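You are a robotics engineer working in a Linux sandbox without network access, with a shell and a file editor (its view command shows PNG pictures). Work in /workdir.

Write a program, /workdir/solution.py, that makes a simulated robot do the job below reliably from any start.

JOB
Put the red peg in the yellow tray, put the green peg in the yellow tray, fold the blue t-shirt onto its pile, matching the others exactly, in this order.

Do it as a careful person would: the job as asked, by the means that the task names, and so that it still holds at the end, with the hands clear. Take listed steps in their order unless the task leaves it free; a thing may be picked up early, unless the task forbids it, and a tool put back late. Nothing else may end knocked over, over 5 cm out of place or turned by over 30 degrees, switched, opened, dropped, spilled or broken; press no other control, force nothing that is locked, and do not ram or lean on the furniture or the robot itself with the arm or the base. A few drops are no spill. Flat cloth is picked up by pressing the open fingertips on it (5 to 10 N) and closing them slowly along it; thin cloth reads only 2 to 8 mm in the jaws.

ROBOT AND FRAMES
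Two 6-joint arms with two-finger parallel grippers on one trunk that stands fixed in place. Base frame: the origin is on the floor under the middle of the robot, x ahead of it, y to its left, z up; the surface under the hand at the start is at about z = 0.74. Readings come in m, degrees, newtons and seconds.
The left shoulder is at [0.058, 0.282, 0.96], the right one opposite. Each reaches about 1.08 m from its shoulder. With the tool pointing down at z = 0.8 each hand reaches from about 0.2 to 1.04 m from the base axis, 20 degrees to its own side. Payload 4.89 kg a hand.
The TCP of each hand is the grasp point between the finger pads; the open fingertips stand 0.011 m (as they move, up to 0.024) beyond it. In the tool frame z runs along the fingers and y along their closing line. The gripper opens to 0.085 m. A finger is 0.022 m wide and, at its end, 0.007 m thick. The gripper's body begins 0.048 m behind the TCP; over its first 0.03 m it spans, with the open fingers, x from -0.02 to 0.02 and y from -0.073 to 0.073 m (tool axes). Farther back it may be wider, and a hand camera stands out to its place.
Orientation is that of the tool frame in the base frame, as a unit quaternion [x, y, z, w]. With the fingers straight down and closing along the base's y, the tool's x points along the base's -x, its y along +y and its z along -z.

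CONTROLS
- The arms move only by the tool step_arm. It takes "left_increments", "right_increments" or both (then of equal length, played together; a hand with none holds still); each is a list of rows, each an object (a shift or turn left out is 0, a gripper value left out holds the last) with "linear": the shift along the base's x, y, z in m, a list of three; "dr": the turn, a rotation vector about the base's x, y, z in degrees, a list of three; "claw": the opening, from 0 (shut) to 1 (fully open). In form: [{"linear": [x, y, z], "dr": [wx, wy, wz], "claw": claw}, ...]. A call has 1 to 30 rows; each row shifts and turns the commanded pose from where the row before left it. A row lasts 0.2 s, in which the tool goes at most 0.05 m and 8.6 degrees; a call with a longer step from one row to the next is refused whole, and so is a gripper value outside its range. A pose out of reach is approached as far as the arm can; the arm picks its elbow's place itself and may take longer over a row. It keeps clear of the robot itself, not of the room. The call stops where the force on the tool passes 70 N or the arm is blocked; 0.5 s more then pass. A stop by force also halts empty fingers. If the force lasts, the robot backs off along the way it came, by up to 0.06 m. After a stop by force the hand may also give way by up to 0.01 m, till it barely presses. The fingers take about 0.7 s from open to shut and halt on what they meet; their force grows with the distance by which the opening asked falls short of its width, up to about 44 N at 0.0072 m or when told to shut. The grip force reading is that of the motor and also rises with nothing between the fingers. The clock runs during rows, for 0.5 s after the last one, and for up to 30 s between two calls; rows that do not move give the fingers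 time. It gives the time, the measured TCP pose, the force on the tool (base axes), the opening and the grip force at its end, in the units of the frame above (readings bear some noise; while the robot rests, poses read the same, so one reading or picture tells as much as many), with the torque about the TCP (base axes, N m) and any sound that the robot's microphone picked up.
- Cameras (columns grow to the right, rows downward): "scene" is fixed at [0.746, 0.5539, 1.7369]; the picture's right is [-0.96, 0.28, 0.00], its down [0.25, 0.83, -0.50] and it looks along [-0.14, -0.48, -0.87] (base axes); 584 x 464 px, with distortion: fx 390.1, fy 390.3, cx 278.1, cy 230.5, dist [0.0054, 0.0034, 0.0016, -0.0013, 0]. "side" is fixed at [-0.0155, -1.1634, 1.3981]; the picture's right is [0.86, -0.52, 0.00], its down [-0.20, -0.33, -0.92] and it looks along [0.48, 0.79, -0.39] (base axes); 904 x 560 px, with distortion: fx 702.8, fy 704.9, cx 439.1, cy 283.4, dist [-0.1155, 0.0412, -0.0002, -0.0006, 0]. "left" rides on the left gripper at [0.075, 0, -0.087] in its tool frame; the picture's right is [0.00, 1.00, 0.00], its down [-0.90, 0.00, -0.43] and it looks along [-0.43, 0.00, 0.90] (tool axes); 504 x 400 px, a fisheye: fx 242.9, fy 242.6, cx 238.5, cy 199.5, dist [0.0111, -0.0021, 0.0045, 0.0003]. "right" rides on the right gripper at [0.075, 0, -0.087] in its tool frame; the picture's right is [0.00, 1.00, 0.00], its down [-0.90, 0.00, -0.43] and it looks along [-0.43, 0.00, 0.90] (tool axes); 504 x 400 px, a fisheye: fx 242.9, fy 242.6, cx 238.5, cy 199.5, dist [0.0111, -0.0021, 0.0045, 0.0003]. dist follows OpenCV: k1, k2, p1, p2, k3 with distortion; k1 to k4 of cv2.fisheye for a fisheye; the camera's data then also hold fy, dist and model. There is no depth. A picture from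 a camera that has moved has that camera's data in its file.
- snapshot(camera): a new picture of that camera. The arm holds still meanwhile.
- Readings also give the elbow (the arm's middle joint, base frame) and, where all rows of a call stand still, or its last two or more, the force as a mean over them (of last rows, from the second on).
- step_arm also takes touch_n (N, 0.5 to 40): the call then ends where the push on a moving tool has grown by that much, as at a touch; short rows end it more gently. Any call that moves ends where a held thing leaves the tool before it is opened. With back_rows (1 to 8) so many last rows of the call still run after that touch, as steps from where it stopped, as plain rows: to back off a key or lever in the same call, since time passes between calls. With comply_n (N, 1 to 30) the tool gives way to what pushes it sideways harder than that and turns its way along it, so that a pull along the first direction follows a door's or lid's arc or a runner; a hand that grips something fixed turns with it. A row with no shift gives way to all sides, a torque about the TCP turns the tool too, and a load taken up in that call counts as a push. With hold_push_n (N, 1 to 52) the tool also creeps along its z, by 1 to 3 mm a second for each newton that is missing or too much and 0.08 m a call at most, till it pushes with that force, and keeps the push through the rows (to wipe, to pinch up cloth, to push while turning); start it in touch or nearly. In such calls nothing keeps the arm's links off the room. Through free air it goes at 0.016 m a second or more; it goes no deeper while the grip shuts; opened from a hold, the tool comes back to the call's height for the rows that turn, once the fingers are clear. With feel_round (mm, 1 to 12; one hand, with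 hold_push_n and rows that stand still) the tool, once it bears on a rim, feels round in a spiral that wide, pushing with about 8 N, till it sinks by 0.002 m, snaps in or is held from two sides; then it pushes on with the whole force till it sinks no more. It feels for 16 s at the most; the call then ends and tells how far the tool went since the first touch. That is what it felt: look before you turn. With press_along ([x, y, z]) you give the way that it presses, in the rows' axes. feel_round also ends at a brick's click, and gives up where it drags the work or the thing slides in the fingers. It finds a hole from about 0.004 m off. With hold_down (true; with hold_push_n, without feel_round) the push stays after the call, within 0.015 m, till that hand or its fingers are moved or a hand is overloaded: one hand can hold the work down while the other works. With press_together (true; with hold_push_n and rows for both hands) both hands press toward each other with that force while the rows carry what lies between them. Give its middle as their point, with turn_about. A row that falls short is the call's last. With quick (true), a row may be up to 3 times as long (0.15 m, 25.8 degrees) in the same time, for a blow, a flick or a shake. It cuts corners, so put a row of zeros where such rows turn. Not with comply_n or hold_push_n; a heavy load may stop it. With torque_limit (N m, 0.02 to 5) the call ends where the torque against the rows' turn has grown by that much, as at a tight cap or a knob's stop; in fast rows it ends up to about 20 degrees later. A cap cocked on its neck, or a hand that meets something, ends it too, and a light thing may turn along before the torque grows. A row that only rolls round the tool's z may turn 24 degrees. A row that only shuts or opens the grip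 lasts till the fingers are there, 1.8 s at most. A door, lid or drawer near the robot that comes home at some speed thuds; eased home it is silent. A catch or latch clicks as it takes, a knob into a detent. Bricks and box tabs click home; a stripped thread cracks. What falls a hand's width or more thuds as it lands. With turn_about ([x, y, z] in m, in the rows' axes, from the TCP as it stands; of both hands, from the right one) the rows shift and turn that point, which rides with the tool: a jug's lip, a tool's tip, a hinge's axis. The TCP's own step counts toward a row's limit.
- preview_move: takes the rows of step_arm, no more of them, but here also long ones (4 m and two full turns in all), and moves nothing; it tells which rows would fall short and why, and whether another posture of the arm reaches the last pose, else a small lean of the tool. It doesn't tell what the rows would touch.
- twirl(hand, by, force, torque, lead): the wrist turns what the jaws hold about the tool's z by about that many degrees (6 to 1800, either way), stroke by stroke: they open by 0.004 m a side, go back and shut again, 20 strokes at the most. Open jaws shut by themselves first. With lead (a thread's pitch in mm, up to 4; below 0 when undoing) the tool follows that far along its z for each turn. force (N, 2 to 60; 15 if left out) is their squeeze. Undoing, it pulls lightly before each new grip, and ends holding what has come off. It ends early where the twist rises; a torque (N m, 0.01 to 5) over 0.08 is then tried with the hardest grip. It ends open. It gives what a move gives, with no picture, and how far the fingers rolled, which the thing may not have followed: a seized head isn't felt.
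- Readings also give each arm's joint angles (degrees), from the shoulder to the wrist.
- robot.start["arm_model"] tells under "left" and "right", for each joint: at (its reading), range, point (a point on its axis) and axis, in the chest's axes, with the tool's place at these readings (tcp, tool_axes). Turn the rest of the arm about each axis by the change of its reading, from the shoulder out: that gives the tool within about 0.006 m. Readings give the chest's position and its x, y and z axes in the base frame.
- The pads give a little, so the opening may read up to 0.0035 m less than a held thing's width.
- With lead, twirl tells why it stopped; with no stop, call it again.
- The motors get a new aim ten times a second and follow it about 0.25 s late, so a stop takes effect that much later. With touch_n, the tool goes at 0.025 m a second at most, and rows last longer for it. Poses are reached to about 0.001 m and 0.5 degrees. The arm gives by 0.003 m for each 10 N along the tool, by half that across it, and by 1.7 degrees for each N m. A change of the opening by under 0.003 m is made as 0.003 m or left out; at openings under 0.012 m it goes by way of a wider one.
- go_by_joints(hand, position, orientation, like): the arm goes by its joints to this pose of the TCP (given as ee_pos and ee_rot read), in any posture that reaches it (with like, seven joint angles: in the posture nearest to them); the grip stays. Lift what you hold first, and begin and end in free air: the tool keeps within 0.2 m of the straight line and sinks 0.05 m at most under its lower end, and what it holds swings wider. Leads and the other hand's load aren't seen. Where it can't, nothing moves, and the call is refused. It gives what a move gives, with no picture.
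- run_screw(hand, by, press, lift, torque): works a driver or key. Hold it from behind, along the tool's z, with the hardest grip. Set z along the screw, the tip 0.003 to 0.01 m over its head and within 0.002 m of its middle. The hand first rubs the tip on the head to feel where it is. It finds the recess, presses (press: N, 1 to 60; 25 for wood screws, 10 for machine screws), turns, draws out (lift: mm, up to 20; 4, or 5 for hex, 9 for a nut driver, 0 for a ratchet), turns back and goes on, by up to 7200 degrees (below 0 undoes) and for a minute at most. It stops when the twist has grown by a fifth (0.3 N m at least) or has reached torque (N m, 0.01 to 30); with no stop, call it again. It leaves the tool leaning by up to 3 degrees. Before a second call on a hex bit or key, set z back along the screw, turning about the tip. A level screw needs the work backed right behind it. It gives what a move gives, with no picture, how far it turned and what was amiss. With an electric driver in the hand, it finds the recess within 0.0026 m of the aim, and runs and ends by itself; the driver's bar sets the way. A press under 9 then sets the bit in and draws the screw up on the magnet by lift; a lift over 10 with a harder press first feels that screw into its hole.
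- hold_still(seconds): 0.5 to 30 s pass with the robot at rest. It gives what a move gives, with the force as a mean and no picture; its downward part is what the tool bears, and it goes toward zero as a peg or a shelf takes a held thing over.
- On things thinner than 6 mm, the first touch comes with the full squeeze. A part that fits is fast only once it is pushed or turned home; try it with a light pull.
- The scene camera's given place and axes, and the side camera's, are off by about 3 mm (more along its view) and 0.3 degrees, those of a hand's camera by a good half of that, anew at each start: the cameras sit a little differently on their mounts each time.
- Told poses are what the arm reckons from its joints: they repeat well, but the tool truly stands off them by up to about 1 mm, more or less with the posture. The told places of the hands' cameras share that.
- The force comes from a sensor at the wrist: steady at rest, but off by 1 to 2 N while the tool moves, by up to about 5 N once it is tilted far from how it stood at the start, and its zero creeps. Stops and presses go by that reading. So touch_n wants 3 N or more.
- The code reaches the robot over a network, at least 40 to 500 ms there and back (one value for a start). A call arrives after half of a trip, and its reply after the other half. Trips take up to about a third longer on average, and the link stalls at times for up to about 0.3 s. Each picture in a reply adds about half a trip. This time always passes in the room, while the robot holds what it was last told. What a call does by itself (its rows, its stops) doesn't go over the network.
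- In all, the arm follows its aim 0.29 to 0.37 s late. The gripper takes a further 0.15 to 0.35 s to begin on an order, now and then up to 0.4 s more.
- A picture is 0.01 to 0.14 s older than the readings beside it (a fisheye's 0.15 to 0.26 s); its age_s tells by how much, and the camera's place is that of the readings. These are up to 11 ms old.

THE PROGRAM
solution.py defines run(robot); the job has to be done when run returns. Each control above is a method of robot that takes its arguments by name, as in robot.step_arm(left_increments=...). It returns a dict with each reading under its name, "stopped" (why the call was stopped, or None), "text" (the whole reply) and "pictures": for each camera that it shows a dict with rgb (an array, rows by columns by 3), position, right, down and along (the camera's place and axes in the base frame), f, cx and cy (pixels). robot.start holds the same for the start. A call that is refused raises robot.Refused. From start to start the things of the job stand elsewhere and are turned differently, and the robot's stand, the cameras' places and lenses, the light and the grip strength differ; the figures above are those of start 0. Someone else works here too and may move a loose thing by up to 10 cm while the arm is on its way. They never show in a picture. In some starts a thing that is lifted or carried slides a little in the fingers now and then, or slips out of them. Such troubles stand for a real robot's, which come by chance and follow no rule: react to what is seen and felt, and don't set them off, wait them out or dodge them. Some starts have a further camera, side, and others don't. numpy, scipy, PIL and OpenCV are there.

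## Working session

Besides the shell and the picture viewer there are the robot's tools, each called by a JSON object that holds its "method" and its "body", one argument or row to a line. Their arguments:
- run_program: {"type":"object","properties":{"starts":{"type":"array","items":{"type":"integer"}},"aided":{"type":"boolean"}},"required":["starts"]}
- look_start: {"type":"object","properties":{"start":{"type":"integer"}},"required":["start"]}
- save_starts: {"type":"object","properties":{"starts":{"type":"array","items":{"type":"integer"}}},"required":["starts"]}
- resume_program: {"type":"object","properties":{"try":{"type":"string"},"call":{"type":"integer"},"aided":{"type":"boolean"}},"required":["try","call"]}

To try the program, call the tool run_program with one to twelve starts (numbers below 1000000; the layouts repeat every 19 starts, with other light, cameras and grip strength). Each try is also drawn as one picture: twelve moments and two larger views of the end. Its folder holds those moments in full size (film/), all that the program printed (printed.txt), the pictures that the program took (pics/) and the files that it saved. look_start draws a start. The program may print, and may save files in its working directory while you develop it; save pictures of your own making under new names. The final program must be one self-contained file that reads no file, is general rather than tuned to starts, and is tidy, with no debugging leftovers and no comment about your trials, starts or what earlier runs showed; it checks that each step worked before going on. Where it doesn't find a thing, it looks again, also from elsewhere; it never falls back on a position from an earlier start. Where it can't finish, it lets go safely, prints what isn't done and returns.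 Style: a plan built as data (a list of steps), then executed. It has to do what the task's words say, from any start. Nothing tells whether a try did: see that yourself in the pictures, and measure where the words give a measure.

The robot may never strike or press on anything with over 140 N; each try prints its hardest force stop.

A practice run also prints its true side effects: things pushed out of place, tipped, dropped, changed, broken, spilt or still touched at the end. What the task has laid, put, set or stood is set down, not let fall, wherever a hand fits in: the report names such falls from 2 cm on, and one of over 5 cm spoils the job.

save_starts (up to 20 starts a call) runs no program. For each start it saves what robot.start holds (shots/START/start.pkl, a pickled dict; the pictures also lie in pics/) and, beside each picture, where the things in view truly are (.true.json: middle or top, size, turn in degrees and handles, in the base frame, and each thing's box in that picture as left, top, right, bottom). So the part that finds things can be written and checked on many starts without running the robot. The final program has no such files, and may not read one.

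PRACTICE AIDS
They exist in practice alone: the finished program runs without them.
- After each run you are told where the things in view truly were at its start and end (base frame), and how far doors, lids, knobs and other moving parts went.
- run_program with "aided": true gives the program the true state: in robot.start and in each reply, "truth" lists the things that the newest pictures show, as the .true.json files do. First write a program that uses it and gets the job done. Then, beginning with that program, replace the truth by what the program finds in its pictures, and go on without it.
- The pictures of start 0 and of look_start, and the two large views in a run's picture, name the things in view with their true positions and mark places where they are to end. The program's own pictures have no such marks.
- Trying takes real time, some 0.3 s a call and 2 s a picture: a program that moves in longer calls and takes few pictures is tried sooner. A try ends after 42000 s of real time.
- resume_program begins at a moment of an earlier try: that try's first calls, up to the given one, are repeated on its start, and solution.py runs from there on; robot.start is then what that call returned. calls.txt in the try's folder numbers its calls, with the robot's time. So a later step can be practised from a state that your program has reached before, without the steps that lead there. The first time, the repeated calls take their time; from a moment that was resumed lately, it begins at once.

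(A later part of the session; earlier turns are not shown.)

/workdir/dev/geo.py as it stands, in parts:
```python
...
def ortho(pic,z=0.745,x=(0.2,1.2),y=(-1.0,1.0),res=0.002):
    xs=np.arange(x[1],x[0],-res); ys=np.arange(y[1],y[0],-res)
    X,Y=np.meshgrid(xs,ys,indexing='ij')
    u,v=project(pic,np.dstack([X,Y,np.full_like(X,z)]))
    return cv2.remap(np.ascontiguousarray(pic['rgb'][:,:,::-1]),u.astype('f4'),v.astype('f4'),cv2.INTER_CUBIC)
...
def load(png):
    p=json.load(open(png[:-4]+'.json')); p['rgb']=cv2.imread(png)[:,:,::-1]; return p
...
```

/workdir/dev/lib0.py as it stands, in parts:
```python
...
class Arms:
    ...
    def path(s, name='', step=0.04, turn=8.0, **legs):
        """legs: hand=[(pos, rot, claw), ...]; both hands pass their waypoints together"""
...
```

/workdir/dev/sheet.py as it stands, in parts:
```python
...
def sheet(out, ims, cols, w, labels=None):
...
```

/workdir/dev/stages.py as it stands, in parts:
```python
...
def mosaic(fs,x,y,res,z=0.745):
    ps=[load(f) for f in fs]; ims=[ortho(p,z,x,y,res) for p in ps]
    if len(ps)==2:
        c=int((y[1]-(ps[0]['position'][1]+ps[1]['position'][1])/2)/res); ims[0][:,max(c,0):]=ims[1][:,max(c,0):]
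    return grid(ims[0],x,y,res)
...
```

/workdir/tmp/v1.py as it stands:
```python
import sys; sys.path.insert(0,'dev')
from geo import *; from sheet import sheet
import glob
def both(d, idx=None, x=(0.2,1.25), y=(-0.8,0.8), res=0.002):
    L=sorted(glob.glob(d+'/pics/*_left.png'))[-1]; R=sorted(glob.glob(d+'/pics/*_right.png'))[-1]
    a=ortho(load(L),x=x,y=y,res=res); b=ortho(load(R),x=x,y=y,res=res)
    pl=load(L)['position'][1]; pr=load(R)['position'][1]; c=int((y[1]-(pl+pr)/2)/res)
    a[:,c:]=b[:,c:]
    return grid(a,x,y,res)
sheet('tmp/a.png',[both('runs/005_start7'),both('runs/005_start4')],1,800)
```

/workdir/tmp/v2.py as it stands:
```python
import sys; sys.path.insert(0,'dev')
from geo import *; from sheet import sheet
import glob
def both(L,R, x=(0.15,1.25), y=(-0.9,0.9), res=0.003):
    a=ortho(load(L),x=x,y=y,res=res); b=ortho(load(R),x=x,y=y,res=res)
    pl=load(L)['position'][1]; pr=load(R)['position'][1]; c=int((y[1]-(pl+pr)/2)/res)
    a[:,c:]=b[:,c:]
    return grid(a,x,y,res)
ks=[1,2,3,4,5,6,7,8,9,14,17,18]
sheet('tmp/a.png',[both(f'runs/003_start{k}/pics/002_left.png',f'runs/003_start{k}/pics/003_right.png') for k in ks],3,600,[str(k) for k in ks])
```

```bash
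cd /workdir; cat dev/p2_see.py; echo; echo ------; cat dev/dry.py; echo -----; cat dev/stages.py; echo ----; cat dev/v1.py; echo ----; cat dev/v2.py
```

```text
# ---------------------------------------------------------------- seeing

def fisheye_pixels(picture, points):
    """Where points show in a hand camera, and which of them the open gripper leaves in view."""
    offset = points - np.asarray(picture["position"], np.float32)
    right, down, along = (offset @ np.asarray(picture[axis], np.float32) for axis in ("right", "down", "along"))
    off_axis = np.hypot(right, down)
    angle = np.arctan2(off_axis, along)
    scale = angle * (1 + angle ** 2 * np.polyval(picture["dist"][::-1], angle ** 2)) / np.maximum(off_axis, 1e-6)
    right, down = right * scale, down * scale
    column, row = right * picture["f"] + picture["cx"], down * picture["fy"] + picture["cy"]
    clear = (down < 0.12) | ((np.abs(right) < 0.3) & (down < 0.5))
    inside = (angle < 1.0) & (row > 1) & (column > 1) & (column < picture["rgb"].shape[1] - 2)
    return column.astype(np.float32), row.astype(np.float32), clear & inside


class Top:
    """Hand camera pictures drawn onto the level plane z, each spot from the nearest camera."""

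    def __init__(self, pictures, z, low=(0.15, -1.0), high=(1.3, 1.0), cell=0.0025):
        self.low, self.cell = np.array(low, float), cell
        x, y = np.meshgrid(*(np.arange(a, b, cell, dtype=np.float32) for a, b in zip(low, high)), indexing="ij")
        self.xy = np.dstack([x, y])
        spots = np.dstack([x, y, np.full_like(x, z)])
        rgb = np.zeros(spots.shape, np.uint8)
        nearest = np.full(x.shape, np.inf)
        for picture in pictures:
            column, row, clear = fisheye_pixels(picture, spots)
            distance = np.hypot(x - picture["position"][0], y - picture["position"][1])
            better = clear & (distance < nearest)
            rgb[better] = cv2.remap(np.ascontiguousarray(picture["rgb"]), column, row, cv2.INTER_LINEAR)[better]
            nearest[better] = distance[better]
        self.rgb, self.seen = rgb, np.isfinite(nearest)
        red, green, blue = cv2.split(cv2.GaussianBlur(rgb.astype(np.float32), (0, 0), 0.7) + 4)
        lit = self.seen & (red + green + blue > 60)
        self.colour = {
            "blue": lit & (blue > 1.6 * red) & (blue > 1.2 * green),
            "red": lit & (green < 0.6 * red) & (blue < 0.7 * red),
            "green": lit & (green > 1.15 * red) & (green > 1.25 * blue),
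            "yellow": lit & (blue < 0.33 * green) & (green > 0.65 * red) & (green < 1.1 * red),
            "wood": lit & (red > 1.3 * blue) & (green > 0.65 * red) & (green < 1.02 * red),
        }
        self.cloth = filled(self.colour["blue"])

    @classmethod
    def around(cls, pictures, z, point, radius, cell=0.001):
        return cls(pictures, z, np.asarray(point[:2]) - radius, np.asarray(point[:2]) + radius, cell)

    def patches(self, mask, least_area):
        """The connected parts of a mask that are large enough, largest first."""
        _, labels, stats, _ = cv2.connectedComponentsWithStats(mask.astype(np.uint8))
        areas = stats[1:, cv2.CC_STAT_AREA] * self.cell ** 2
        return [labels == index + 1 for index in np.argsort(-areas) if areas[index] >= least_area]

    def grown(self, mask, margin):
        return self.distance_to(mask) <= margin

    def distance_to(self, mask):
        return cv2.distanceTransform((~mask).astype(np.uint8), cv2.DIST_L2, 5) * self.cell

    def outline(self, mask):
        contours, _ = cv2.findContours(mask.astype(np.uint8), cv2.RETR_EXTERNAL, cv2.CHAIN_APPROX_NONE)
        return self.low + self.cell * max(contours, key=len)[:, 0, ::-1]

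    def sample(self, image, points):
        index = np.clip(np.round((np.asarray(points) - self.low) / self.cell).astype(int), 0, np.array(image.shape[:2]) - 1)
        return image[index[..., 0], index[..., 1]]

    def prints(self):
        """The printed patches on cloth: holes in the blue that are mostly white."""
        white = self.rgb.min(axis=2) > 1.8 * np.median(self.rgb[self.colour["blue"]][:, 0]) + 20
        holes = self.grown(self.cloth & ~self.colour["blue"], 0.012) & self.cloth
        return [part for part in self.patches(holes, 0.004) if white[part].mean() > 0.08]


def filled(mask):
    contours, _ = cv2.findContours(mask.astype(np.uint8), cv2.RETR_EXTERNAL, cv2.CHAIN_APPROX_SIMPLE)
    return cv2.drawContours(np.zeros(mask.shape, np.uint8), contours, -1, 1, cv2.FILLED) > 0


class Box(Frame):
    """A rectangle: a frame at its middle and its size along the frame's axes."""

    def __init__(self, origin, heading, size):
        super().__init__(origin, heading)
        self.size = np.array(size, float)

    @classmethod
    def around(cls, points, heading):
        frame = Frame(points[0], heading)
        local = frame.local(points)
        low, high = local.min(axis=0), local.max(axis=0)
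        return cls(frame.point(*(low + high) / 2), heading, high - low)

    @classmethod
    def tightest(cls, points):
        """The smallest rectangle around the points, its first axis along its longer side."""
        _, (first, second), angle = cv2.minAreaRect(np.float32(points) * 1000)
        return cls.around(points, wrap(angle if first >= second else angle + 90, 180))

    def holds(self, points, margin=0.0):
        return (np.abs(self.local(points)) <= self.size / 2 + margin).all(axis=-1)

    def __repr__(self): return f"Box({self.origin.round(4).tolist()}, {self.heading:.1f}, {self.size.round(4).tolist()})"  # dev


Table = namedtuple("Table", "near far left right")


def find_table(top):
    parts = top.patches(top.colour["wood"] | top.colour["yellow"] | top.cloth, 0.3)
    if not parts:
        return None
    x, y = top.xy[parts[0]].T
    return Table(*np.percentile(x, [0.2, 99.9]), *np.percentile(y, [99.9, 0.1]))


def find_tray(top):
    for part in top.patches(top.colour["yellow"] & ~top.cloth, 0.004):
        if top.seen[top.grown(part, 0.004)].all():
            return Box.tightest(top.xy[part])
    return None


def find_peg(top, colour, table):
    mask = top.colour[colour] & (top.xy[..., 1] < table.left) & (top.xy[..., 1] > table.right)
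    for printed in top.prints() if top.cloth.any() else ():
        mask &= ~printed
    for part in top.patches(top.grown(mask, 0.003), 0.0004):
        points = top.xy[part & mask]
        peg = Box.around(points, wrap(heading_of(np.linalg.eigh(np.cov(points.T))[1][:, 1]), 180))
        if 0.025 < peg.size[0] < 0.11 and peg.size[1] < 0.045:
            return peg
    return None


def find_pile(top):
    """The folded shirts: a printed blue rectangle. Its first axis points to the collar."""
    for part in top.patches(top.cloth, 0.05):
        pile = Box.tightest(top.xy[part])
        marks = [top.xy[printed].mean(axis=0) for printed in top.prints() if part[printed].all()]
        if marks and part.sum() * top.cell ** 2 > 0.88 * pile.size.prod():
            toward_print = pile.local(marks[0])[0] > 0
            return Box(pile.origin, wrap(pile.heading + 180 * toward_print), pile.size)
    return None



------
"""dry run: a fake robot that only integrates the rows and checks reach"""
import sys, pickle, json, numpy as np, importlib.util, os
from scipy.spatial.transform import Rotation as Rot
src=open('/workdir/solution.py').read(); os.chdir('/workdir/tmp'); G={'DRY':True}; exec(src,G); K={'np':np}; exec(open('/workdir/dev/kin.py').read(),K); G.update(joints=K['joints'],clearance=K['clearance']); sys.path.insert(0,'/workdir/dev'); from geo import load; import glob
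class Fake:
    class Refused(Exception): pass
    def __init__(s,k):
        s.start=pickle.load(open(f'/workdir/shots/{k}/start.pkl','rb')); tr={}
        for c in ('scene','side','left','right'):
            for t in json.load(open(f'/workdir/shots/{k}/pics/000_{c}.true.json'))['things']: tr[(t['name'],t.get('centre',[0])[-1])]=t
        s.start['truth']=list(tr.values()); s.s=dict(s.start); s.n=0; s.k=k; s.YL=[t for t in s.start['truth'] if t['name']=='peg tray'][0]['top'][1]+1.19
    def step_arm(s,**kw):
        r=dict(s.s); k=3 if kw.get('quick') else 1; H=('left','right')
        p={h:np.array(r[h+'_ee_pos']) for h in H}; q={h:Rot.from_quat(r[h+'_ee_rot']) for h in H}
        n=max(len(kw.get(h+'_increments',[])) for h in H); J={h:[] for h in H}; U={h:0 for h in H}; C=[]
        for i in range(n):
            for h in H:
                row=kw[h+'_increments'][i] if h+'_increments' in kw else {}
                l=np.array(row.get('linear',[0,0,0])); d=np.array(row.get('dr',[0,0,0]))
                assert np.linalg.norm(l)<=0.05*k+1e-9 and np.linalg.norm(d)<=8.6*k+1e-9,(l,d)
                p[h]=p[h]+l; q[h]=Rot.from_rotvec(np.radians(d))*q[h]; j,u=G['joints'](h,p[h],q[h]); U[h]=max(U[h],u); J[h].append(j)
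            C.append(G['clearance']((p['left'],q['left']),(p['right'],q['right'])))
        msg=''
        for h in H:
            r[h+'_ee_pos']=p[h].tolist(); r[h+'_ee_rot']=q[h].as_quat().tolist()
            j=np.array(J[h]); lo=np.array([-170,-95,2,-66,15,-172]); hi=np.array([170,112,162,273,165,172])
            if U[h]>0.996 or (j<lo).any() or (j>hi).any(): msg+=f' {h} use {U[h]:.2f} {j.min(0).round()} {j.max(0).round()}'
        c=min(C,key=lambda c:c[0]); y=max(c[2] for c in C)
        if c[0]<0.04: msg+=f' clear {c[0]:.3f} {int(c[1][0]),int(c[1][1])}'
        if y>s.YL-0.02: msg+=f' wall {y-s.YL:.3f}'
        r['t']+=0.2*n+0.7; s.n+=1
        if msg: print('  call',s.n,G['DEV'].get('stage'),sys._getframe(2).f_code.co_name,sys._getframe(3).f_lineno,msg)
        s.s=r; return r
    def snapshot(s,camera):
        s.s['t']+=0.15; s.n+=1; f=sorted(glob.glob(f'/workdir/runs/003_start{s.k}/pics/00[23]_{camera}.png'))
        return dict(s.s,pictures={camera:load(f[0])}) if f else dict(s.s,pictures=s.start['pictures'])
    def hold_still(s,seconds): s.s['t']+=seconds; s.n+=1; return s.s
import cv2
def thing(job,name): return [t for t in job.arms.robot.start['truth'] if t['name']==name]
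def DRY_SURVEY(job):
    T=thing(job,'peg tray')[0]['top']; job.table=G['Table'](T[0]-.48,T[0]+.27,T[1]+1.19,T[1]-.41); G['overview'](job)
    job.pile=G['Box']((T[0]-.265,([t['centre'][1] for t in thing(job,'folded blue t-shirt')]+[T[1]])[0]),2,(.35,.275))
def DRY_TOP(job,poly=None):
    top=G['Top']([],.74); st=G['DEV']['stage']; X0=job.table.near; Fr=G['Frame']; U=G['UPPER_OUTLINE']
    def shirt(fr,left,right,hem=.654):
        half=np.vstack([U,[(-.24,.225),(-.654,.235)]]); P=np.vstack([half*[1,-1],half[::-1]]); 
        Q=[]
        for a,b in zip(P,np.roll(P,-1,0)): Q+=list(np.linspace(a,b,20))
        Q=np.array(Q); Q[:,1]=Q[:,1].clip(-right,left); Q[:,0]=Q[:,0].clip(-hem,1); return fr.origin+Q@fr.axes
    Y=G['NECK_Y']; x3=max(X0+.03,.43)-.015+.14
    if poly is None:
        if st=='spread_shirt':
            sh=thing(job,'blue t-shirt')[0]; N=np.array(sh['neck'][:2]); poly=shirt(Fr(N,G['heading_of'](np.array(sh['own_corners'][3][:2])-N)-109.7),1,.19,.33)
        elif st=='fold_first_side': poly=shirt(Fr((max(X0,.37)+.2,Y),90),.215,1)
        elif st=='fold_second_side': poly=shirt(Fr((x3,Y),90),.14,1)
        elif st=='fold_in_half': poly=shirt(Fr((x3,Y),90),.14,.14)
        elif 0: pass
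        else: poly=shirt(Fr((x3,Y-.66),-90),.14,.14,.315)
    m=np.zeros(top.seen.shape,np.uint8); cv2.fillPoly(m,[np.round((np.array(poly)-top.low)/top.cell).astype('i4')[:,::-1]],1); top.cloth=m>0; return top
G.update(DRY_SURVEY=DRY_SURVEY,DRY_TOP=DRY_TOP)
for k in sys.argv[1:]:
    f=Fake(int(k)); print('start',k); G['run'](f); print('  t',round(f.s['t'],1))
-----
"""stages.py run starts... : top views after each shirt stage"""
import sys,glob,re,os; sys.path.insert(0,'/workdir/dev')
from geo import *; from sheet import sheet
def pics(d):
    out=[]
    for f in sorted(glob.glob(d+'/pics/*.png')):
        n,c=os.path.basename(f)[:-4].split('_'); out.append((int(n),c,f))
    return sorted(out)
def first_shirt_call(d):
    for l in open(d+'/log.txt'):
        m=re.match(r'(\d+) \[.*pinch',l)
        if m: return int(m.group(1))
def mosaic(fs,x,y,res,z=0.745):
    ps=[load(f) for f in fs]; ims=[ortho(p,z,x,y,res) for p in ps]
    if len(ps)==2:
        c=int((y[1]-(ps[0]['position'][1]+ps[1]['position'][1])/2)/res); ims[0][:,max(c,0):]=ims[1][:,max(c,0):]
    return grid(ims[0],x,y,res)
if __name__=='__main__':
    for k in sys.argv[2:]:
        d=f'runs/{sys.argv[1]}_start{k}'; n0=first_shirt_call(d); print(k,[f'{n}{c[:2]}' for n,c,f in pics(d) if n>=n0])
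----
import sys; sys.path.insert(0,'dev')
from stages import *
def P(s,n): return glob.glob(f'runs/012_start{s}/pics/{n:03d}_*.png')[0]
ims=[mosaic([P(14,a),P(14,a+1)],(0.3,1.1),(-0.35,0.55),0.002) for a in (145,157,167)]
ims.append(cv2.imread(P(14,164))[100:500,300:750])
for s in (0,1,4,13):
    d=f'runs/012_start{s}'; Q=pics(d); L=[f for n,c,f in Q if c=='left']; n=int(os.path.basename(L[-1])[:3])
    ims.append(mosaic([L[-2],P(s,int(os.path.basename(L[-2])[:3])+1)],(0.3,1.1),(-0.35,0.55),0.002))
sheet('/tmp/a.png',ims,4,450)
----
import sys; sys.path.insert(0,'dev')
from stages import *
import json
def tail(run,s,n):
    d=f'runs/{run}_start{s}'; return pics(d)[-n:]
if __name__=='__main__':
    for s in sys.argv[2:]:
        print(s,[f'{n}{c[:2]}' for n,c,f in pics(f'runs/{sys.argv[1]}_start{s}') if n>75])
```

```bash
cd /workdir; ls runs/010_start0 runs/010_start0/film runs/011_start0 runs/012_start0; ls runs/010_start0/pics | head -100 | tr '\n' ' '; python3 dev/v2.py 011 0 1; python3 dev/v2.py 012 0 1 4; cat dev/geo.py; cat dev/sheet.py; cat dev/kin.py
```

```text
runs/010_start0:
calls.txt
film.png
log.txt
printed.txt
solution.py

runs/011_start0:
calls.txt
film
film.png
log.txt
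pics
printed.txt
solution.py

runs/012_start0:
calls.txt
film
film.png
log.txt
pics
printed.txt
solution.py
0 ['78le', '79ri', '81le', '82ri', '83si', '91ri', '92si', '98si', '103le', '104ri', '105si', '111si', '116le', '117ri', '118si', '123si', '126le', '127ri', '128si', '132le', '133ri', '135si', '139le', '140ri', '141si', '146le', '147ri', '148si']
1 ['78le', '79ri', '82le', '83ri', '84si', '93ri', '94si', '99si', '104le', '105ri', '106si', '112si', '117le', '118ri', '119si', '124si', '127le', '128ri', '129si', '133le', '134ri', '137si', '140le', '141ri', '142si', '147le', '148ri', '149si']
0 ['82ri', '90le', '91ri', '93le', '94ri', '95si', '103ri', '104si', '110si', '115le', '116ri', '117si', '122si', '127le', '128ri', '129si', '134si', '137le', '138ri', '139si', '144si', '148le', '149ri', '150si', '154sc', '155si', '158sc', '159si', '161sc', '162si', '165ri', '166sc', '167si', '172ri', '173sc', '174si', '179ri', '180sc', '181si']
1 ['78le', '79ri', '82le', '83ri', '84si', '92ri', '93si', '99si', '104le', '105ri', '106si', '111si', '116le', '117ri', '118si', '123si', '126le', '127ri', '128si', '133si', '137le', '138ri', '139si', '143sc', '144si', '147sc', '148si', '151sc', '152si', '155ri', '156sc', '157si', '162ri', '163sc', '164si', '169ri', '170sc', '171si']
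4 ['79le', '80ri', '82le', '83ri', '84si', '93ri', '94si', '100si', '105le', '106ri', '107si', '112si', '117le', '118ri', '119si', '124si', '128le', '129ri', '130si', '135si', '139le', '140ri', '141si', '145sc', '146si', '150sc', '151si', '154sc', '155si', '158ri', '159sc', '160si']
import numpy as np, cv2, json, pickle
def project(pic, P):
    P=np.asarray(P,float); d=P-np.asarray(pic['position'])
    x=d@np.asarray(pic['right']); y=d@np.asarray(pic['down']); z=d@np.asarray(pic['along'])
    k=np.asarray(pic.get('dist',np.zeros(5))); fy=pic.get('fy',pic['f'])
    if pic.get('model')=='fisheye':
        r=np.hypot(x,y); th=np.arctan2(r,z); t2=th*th
        s=th*(1+t2*(k[0]+t2*(k[1]+t2*(k[2]+t2*k[3]))))/np.maximum(r,1e-9)
        u,v=x*s,y*s; ok=th<1.2
    else:
        zz=np.maximum(z,1e-3); a,b=x/zz,y/zz; r2=a*a+b*b; g=1+r2*(k[0]+r2*(k[1]+r2*k[4]))
        u=a*g+2*k[2]*a*b+k[3]*(r2+2*a*a); v=b*g+k[2]*(r2+2*b*b)+2*k[3]*a*b; ok=(z>0.01)&(r2<1.3)
    return np.where(ok,u*pic['f']+pic['cx'],-1e3), np.where(ok,v*fy+pic['cy'],-1e3)
def ortho(pic,z=0.745,x=(0.2,1.2),y=(-1.0,1.0),res=0.002):
    xs=np.arange(x[1],x[0],-res); ys=np.arange(y[1],y[0],-res)
    X,Y=np.meshgrid(xs,ys,indexing='ij')
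    u,v=project(pic,np.dstack([X,Y,np.full_like(X,z)]))
    return cv2.remap(np.ascontiguousarray(pic['rgb'][:,:,::-1]),u.astype('f4'),v.astype('f4'),cv2.INTER_CUBIC)
def grid(im,x=(0.2,1.2),y=(-1.0,1.0),res=0.002,step=0.1):
    im=im.copy(); ov=im.copy()
    for a in np.arange(np.ceil(x[0]/step)*step,x[1],step):
        r=int(round((x[1]-a)/res)); cv2.line(ov,(0,r),(im.shape[1],r),(255,255,255),1)
    for b in np.arange(np.ceil(y[0]/step)*step,y[1],step):
        c=int(round((y[1]-b)/res)); cv2.line(ov,(c,0),(c,im.shape[0]),(255,255,255),1)
    im=cv2.addWeighted(im,0.75,ov,0.25,0)
    for a in np.arange(np.ceil(x[0]/step)*step,x[1],step):
        r=int(round((x[1]-a)/res)); cv2.putText(im,'%.1f'%a,(2,r-2),0,0.4,(0,255,255),1)
    for b in np.arange(np.ceil(y[0]/step)*step,y[1],step):
        c=int(round((y[1]-b)/res)); cv2.putText(im,'%.1f'%b,(c+2,12),0,0.4,(0,255,255),1)
    return im
def load(png):
    p=json.load(open(png[:-4]+'.json')); p['rgb']=cv2.imread(png)[:,:,::-1]; return p
def start(s): return pickle.load(open(f'/workdir/shots/{s}/start.pkl','rb'))
"""sheet.py out cols width file... : contact sheet"""
import sys, cv2, numpy as np
def sheet(out, ims, cols, w, labels=None):
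    t=[]
    h=int(w*ims[0].shape[0]/ims[0].shape[1])
    for i,im in enumerate(ims):
        k=min(w/im.shape[1],h/im.shape[0]); r=cv2.resize(im,None,fx=k,fy=k,interpolation=cv2.INTER_AREA if k<1 else cv2.INTER_CUBIC)[:h,:w]
        c=np.zeros((h,w,3),'u1'); c[:r.shape[0],:r.shape[1]]=r
        if labels: cv2.putText(c,labels[i],(3,h-5),0,0.45,(0,0,0),3); cv2.putText(c,labels[i],(3,h-5),0,0.45,(0,255,255),1)
        t.append(c)
    while len(t)%cols: t.append(t[0]*0)
    cv2.imwrite(out,np.vstack([np.hstack(t[i:i+cols]) for i in range(0,len(t),cols)]))
if __name__=='__main__':
    f=sys.argv[4:]; sheet(sys.argv[1],[cv2.imread(x) for x in f],int(sys.argv[2]),int(sys.argv[3]),[x.replace('runs/','').replace('/pics','').replace('start','s').replace('.png','') for x in f])
def chain(hand, pos, rot):
    m = 1.0 if hand == 'left' else -1.0
    R = rot.as_matrix(); z = R[:, 2]; base = np.array([0.06, 0.42 * m, 0.96]); pos = np.asarray(pos, float)
    w = pos - 0.242 * z - base
    r = np.hypot(w[0], w[1])
    head = np.arctan2(w[1], w[0]) + m * np.arcsin(min(0.134 / r, 1))
    out = np.array([np.cos(head), np.sin(head), 0]); lat = np.array([-out[1], out[0], 0])
    a = np.cross(z, lat); a /= np.linalg.norm(a)
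    v = w - 0.1 * a; d = np.hypot(v @ out, v[2]); use = d / 0.817
    el = np.arccos(np.clip((d * d - 0.425 ** 2 - 0.392 ** 2) / (2 * 0.425 * 0.392), -1, 1))
    sh = np.arctan2(v @ out, v[2]) - np.arctan2(0.392 * np.sin(el), 0.425 + 0.392 * np.cos(el))
    w1 = sh + el - np.arctan2(-a[2], a @ out)
    w2 = np.arccos(-m * z @ lat)
    w3 = -m * np.arctan2(R[:, 1] @ a, -R[:, 0] @ a)
    inn = -m * lat; E = base + 0.425 * (np.sin(sh) * out + np.cos(sh) * np.array([0, 0, 1.0])); V = base + v; W = base + w
    caps = [(base, base + 0.16 * inn, 0.062), (base + 0.138 * inn, E + 0.138 * inn, 0.052), (E + 0.15 * inn, E + 0.01 * inn, 0.06),
            (E + 0.007 * inn, V - 0.127 * inn, 0.042), (V - 0.15 * inn, V, 0.042), (V - 0.025 * a, W, 0.042), (W - 0.025 * z, pos - 0.09 * z, 0.045),
            (pos - 0.09 * z, pos, 0.025), (pos - 0.1 * z, pos - 0.095 * z + 0.085 * R[:, 0], 0.025)]
    return np.degrees([-m * head, sh, el, w1, w2, w3]), use, caps
def joints(hand, pos, rot):
    return chain(hand, pos, rot)[:2]
def beads(caps):
    t = np.linspace(0, 1, 12)[:, None]
    return np.vstack([a + t * (b - a) for a, b, r in caps]), np.repeat([c[2] for c in caps], 12)
def clearance(L, R):
    p, r = beads(chain('left', *L)[2]); q, s = beads(chain('right', *R)[2])
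    d = np.linalg.norm(p[:, None] - q[None], axis=2) - r[:, None] - s[None]
    i, j = np.unravel_index(d.argmin(), d.shape)
    return d.min(), (i // 12, j // 12), (p[:, 1] + r).max()ls: cannot access 'runs/010_start0/film': No such file or directory
ls: cannot access 'runs/010_start0/pics': No such file or directory
```

```bash
cd /workdir; cat runs/010_start0/printed.txt | head; sed -n '/def lay_on_pile/,$p' dev/p4_shirt_010.txt; python3 - <<'E'
import cv2
im=cv2.imread('runs/010_start0/film.png'); print(im.shape)
E
```

```text
def lay_on_pile(job):
    """Pinch all layers at both shoulders, lift the folded shirt and draw it onto the pile from the front."""
    arms, pile = job.arms, job.pile
    shirt = look_at_shirt(job)
    neck, fit = shirt.collar(TO_FOLD, TO_FOLD, ALONG if V["flip"] else [heading + 180 for heading in ALONG])
    sides = [shirt.side(neck, -0.29, -0.05, sign) for sign in (1, -1)]
    bundle = Frame((sides[0].origin + sides[1].origin) / 2, (sides[0].heading + sides[1].heading) / 2)
    log("   bundle", neck.origin.round(3), round(neck.heading, 1), round(fit, 2), bundle.local(neck.origin).round(3), "widths", [np.round(shirt.ends(Frame(bundle.point(u), bundle.heading + 90)), 3).tolist() for u in (-0.05, -0.15, -0.28)], "lengths", [np.round(shirt.ends(bundle, s), 3).tolist() for s in (0.117, 0.071, 0, -0.071, -0.117)])  # dev
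    grips = {}
    for hand, sign in zip(HANDS, (1, -1)):
        sign *= -1 if V["flip"] else 1  # dev
        shoulder = shirt.ends(bundle, sign * GRIP_APART)[1]
        edge = sign * bundle.local(sides[sign < 0].point(-0.03))[1]
        outward = bundle.heading + sign * V["angle"]
        yaw = wrap(outward + 90 - V["yaw0"][hand], 180) + V["yaw0"][hand]
        point = bundle.point(shoulder - V["in_u"], sign * (edge - V["in_s"]))
        grips[hand] = Grip(point, yaw, V["opening"], TABLE + V["floor"], -V["rake"] * np.sign(way(yaw + 90) @ way(outward)))
    pinch(job, **grips)
    peek(job, "left", "right", "side")  # dev
    turn = 90 + pile.heading - wrap(bundle.heading - 90, 180)
    yaws = {hand: (grip.yaw, grip.yaw + turn) for hand, grip in grips.items()}
    gather = V["opening"] / 2 * way(V["angle"])
    half = length(grips["left"].point - grips["right"].point) / 2 - gather[1]
    end = 0.178 - 0.025 - V["in_u"] - gather[0]
    shift = np.zeros(2)
    goal = at(pile.point(end, half), PILE_TOP + 0.03)
    while not reaches("left", *hold("left", goal + at(shift, 0), yaws["left"][1], spare=0.006)[:2], 0.005):
        shift -= 0.003 * way(heading_of(goal - arm_base("left")))
    log("   shift", shift.round(3), round(half, 3), round(end, 3))  # dev

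    def station(along, height, lean):
        return {hand: hold(hand, at(pile.point(along, sign * half) + shift, PILE_TOP + height), yaws[hand][1],
                           lean, pile.heading, 0.006) for hand, sign in zip(HANDS, (1, -1))}

    carry(job, {hand: hold(hand, at(grip.point - 0.12 * way(bundle.heading), TABLE + 0.2), grip.yaw) for hand, grip in grips.items()},
          {hand: hold(hand, at(grip.point - 0.2 * way(bundle.heading), TABLE + 0.36), grip.yaw) for hand, grip in grips.items()})
    carry(job, *swing(job, station(-0.2, 0.32, 0), yaws))
    peek(job)  # dev
    carry(job, station(-0.15, 0.26, 0), station(end - 0.12, 0.12, 5), station(end - 0.03, 0.04, V["lean"]), station(end, 0.022, V["lean"]), step=0.035)
    peek(job)  # dev
    release(job, *HANDS, opening=0.04)


(1000, 1280, 3)
```

View /workdir/runs/010_start0/film.png

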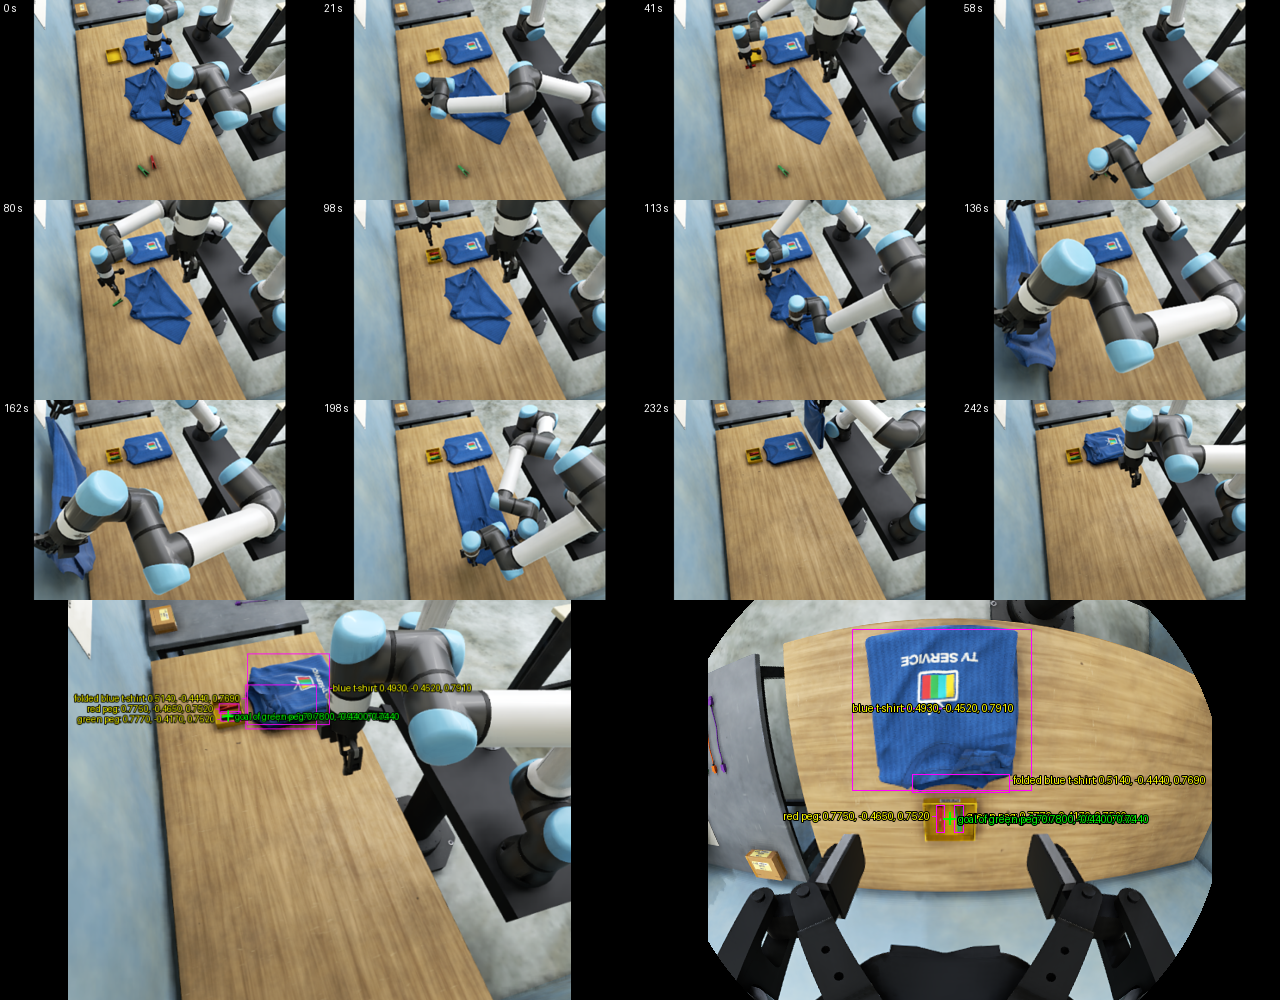

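```bash
cd /workdir; cat > dev/v1.py <<'E'
import sys; sys.path.insert(0,'dev')
from stages import *
def P(r,s,n): return glob.glob(f'runs/{r}_start{s}/pics/{n:03d}_*.png')[0]
ims=[]
for r,s,a in (('011',0,139),('011',1,140),('012',1,137),('012',4,139)):
    ims.append(ortho(load(P(r,s,a+1)),0.765,(0.3,0.85),(-0.35,0.2),0.001))
for r,s,a in (('011',0,135),('011',0,141),('012',1,133),('012',1,139)):
    ims.append(cv2.imread(P(r,s,a))[150:450,330:630])
sheet('/tmp/a.png',ims,4,450)
E
rm -f /tmp/a.png; python3 dev/v1.py; which gcc cc g++ clang; python3 -c "import numba" ; python3 -c "import mujoco"; pip list 2>/dev/null | head -50
```

```text
which: no gcc in (/usr/local/sbin:/usr/local/bin:/usr/sbin:/usr/bin:/sbin:/bin)
which: no cc in (/usr/local/sbin:/usr/local/bin:/usr/sbin:/usr/bin:/sbin:/bin)
which: no g++ in (/usr/local/sbin:/usr/local/bin:/usr/sbin:/usr/bin:/sbin:/bin)
which: no clang in (/usr/local/sbin:/usr/local/bin:/usr/sbin:/usr/bin:/sbin:/bin)
Traceback (most recent call last):
  File "<string>", line 1, in <module>
    import numba
ModuleNotFoundError: No module named 'numba'
```

View /tmp/a.png

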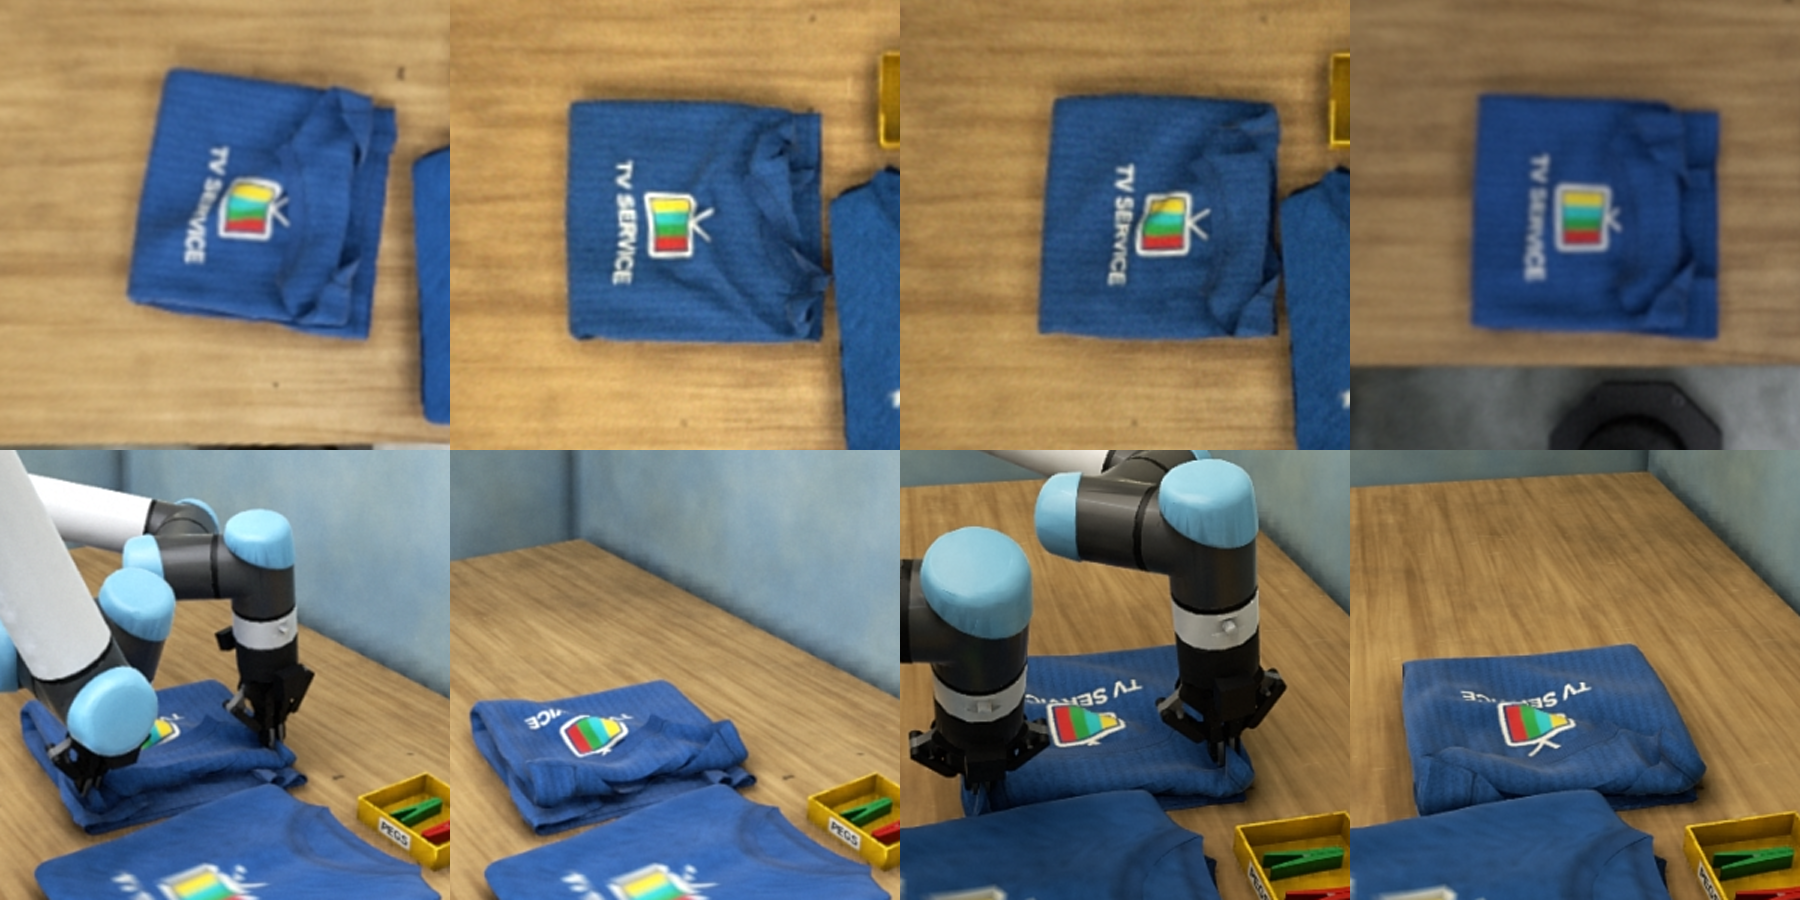

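```bash
cd /workdir; cat > dev/v1.py <<'E'
import sys; sys.path.insert(0,'dev')
from stages import *
def P(r,s,n): return glob.glob(f'runs/{r}_start{s}/pics/{n:03d}_*.png')[0]
ims=[]
ims.append(mosaic([P('012',0,137),P('012',0,138)],(0.3,0.95),(-0.3,0.5),0.0015))
ims.append(ortho(load(P('012',0,149)),0.765,(0.3,0.85),(-0.35,0.2),0.001))
for r,s,a in (('012',0,139),('012',0,144),('012',0,150),('012',0,155),('012',0,159),('012',0,167)):
    ims.append(cv2.imread(P(r,s,a))[100:500,300:750])
sheet('/tmp/a.png',ims,4,450)
E
rm -f /tmp/a.png; python3 dev/v1.py; grep -n "stroke\|bundle" runs/011_start0/log.txt runs/011_start1/log.txt | cut -c1-330; grep -n "stroke_z" runs/011_start0/solution.py; sed -n '/^def stroke/,/^def /p' runs/011_start0/solution.py
```

```text
runs/011_start0/log.txt:168:111 [overview<look_at_shirt<look_at_bundle] t=212.1 rows=15 wall=27 stop=None | l [0.601, 0.299, 1.331] Fz -0.1 w 0.0852 ff 0.0 | r [0.601, -0.279, 1.331] Fz 0.2 w 0.0852 ff 0.0
runs/011_start0/log.txt:172:   bundle [-0.018 -0.028] -94.0 0.58 widths [[-0.153, 0.156], [-0.168, 0.132], [-0.082, 0.114]] lengths [[-0.002, 0.247], [-0.008, 0.279], [-0.019, 0.278], [-0.028, 0.264], [-0.034, 0.253]] print [array([ 0.169, -0.006])]
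runs/011_start0/log.txt:173:115 [stroke<smooth_collar] t=216.1 rows=13 wall=22 stop=None | l [0.601, 0.298, 1.331] Fz 0.1 w 0.0852 ff 0.1 | r [0.592, -0.126, 0.79] Fz 0.9 w 0.0852 ff 0.1
runs/011_start0/log.txt:175:116 [stroke<smooth_collar] t=219.6 rows=14 wall=130 stop=None | l [0.601, 0.298, 1.331] Fz 0.6 w 0.0852 ff 0.1 | r [0.594, -0.281, 0.81] Fz -0.2 w 0.0852 ff 0.1
runs/011_start0/log.txt:178:117 [overview<look_at_shirt<look_at_bundle] t=222.6 rows=11 wall=50 stop=None | l [0.601, 0.298, 1.331] Fz 0.5 w 0.0852 ff 0.0 | r [0.6, -0.279, 1.331] Fz 0.2 w 0.0852 ff 0.0
runs/011_start1/log.txt:165:111 [overview<look_at_shirt<look_at_bundle] t=226.1 rows=15 wall=46 stop=None | l [0.599, 0.301, 1.329] Fz -0.6 w 0.0852 ff 0.0 | r [0.6, -0.28, 1.33] Fz -1.3 w 0.0852 ff 0.0
runs/011_start1/log.txt:170:   bundle [ 0.005 -0.039] -85.1 0.59 widths [[-0.139, 0.142], [-0.155, 0.144], [-0.154, 0.141]] lengths [[-0.001, 0.298], [-0.003, 0.303], [0.001, 0.308], [0.003, 0.305], [0.0, 0.302]] print [array([ 0.208, -0.002])]
runs/011_start1/log.txt:171:115 [stroke<smooth_collar] t=230.7 rows=13 wall=17 stop=None | l [0.6, 0.302, 1.329] Fz -1.1 w 0.0852 ff 0.0 | r [0.576, -0.135, 0.789] Fz -0.3 w 0.0852 ff 0.0
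runs/011_start1/log.txt:172:116 [stroke<smooth_collar] t=234.4 rows=14 wall=117 stop=None | l [0.6, 0.302, 1.329] Fz -1.1 w 0.0852 ff 0.1 | r [0.576, -0.29, 0.809] Fz -0.9 w 0.0852 ff 0.2
runs/011_start1/log.txt:175:117 [overview<look_at_shirt<look_at_bundle] t=237.5 rows=11 wall=26 stop=None | l [0.6, 0.302, 1.329] Fz -1.1 w 0.0852 ff 0.1 | r [0.599, -0.279, 1.331] Fz 0.0 w 0.0852 ff 0.0
868:        stroke(job, job.strip.point(V["land"] + 0.08, left), job.strip.point(V["land"] - 0.075, left), TABLE + V["stroke_z"])
959:BASE = dict(angle5=90, land=0.04, strokes=[0.0], stroke_z=0.008, angle6=90, lean=20, pull='centre')
960:VARIANTS = {0: {}, 4: dict(pull='shoulders', stroke_z=0.005), 14: dict(land=0.05, strokes=[-0.06, 0.06]),
961:            1: dict(angle5=55, angle6=60, pull='pinch', land=0.035), 13: dict(land=0.025, strokes=[-0.06, 0.06], stroke_z=0.005, lean=0),
def stroke(job, start, end, z, opening=OPENING):
    """Draw the fingertips of the right hand over the cloth at this height."""
    rot = tool(wrap(heading_of(end - start) + 45, 180) - 45)
    z += np.interp(opening, (0.04, OPENING), (FINGERTIP, 0.011))
    job.arms.go("right", Aim(at(start, z + 0.09), rot, claw(opening)), Aim(at(start, z + 0.03)))
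    job.arms.go("right", Aim(at(start, z + 0.008)), Aim(at(start, z)), Aim(), Aim(at(end, z)), Aim(), Aim(at(end, z + 0.05)), step=0.025)


def fold_in_half(job):
```

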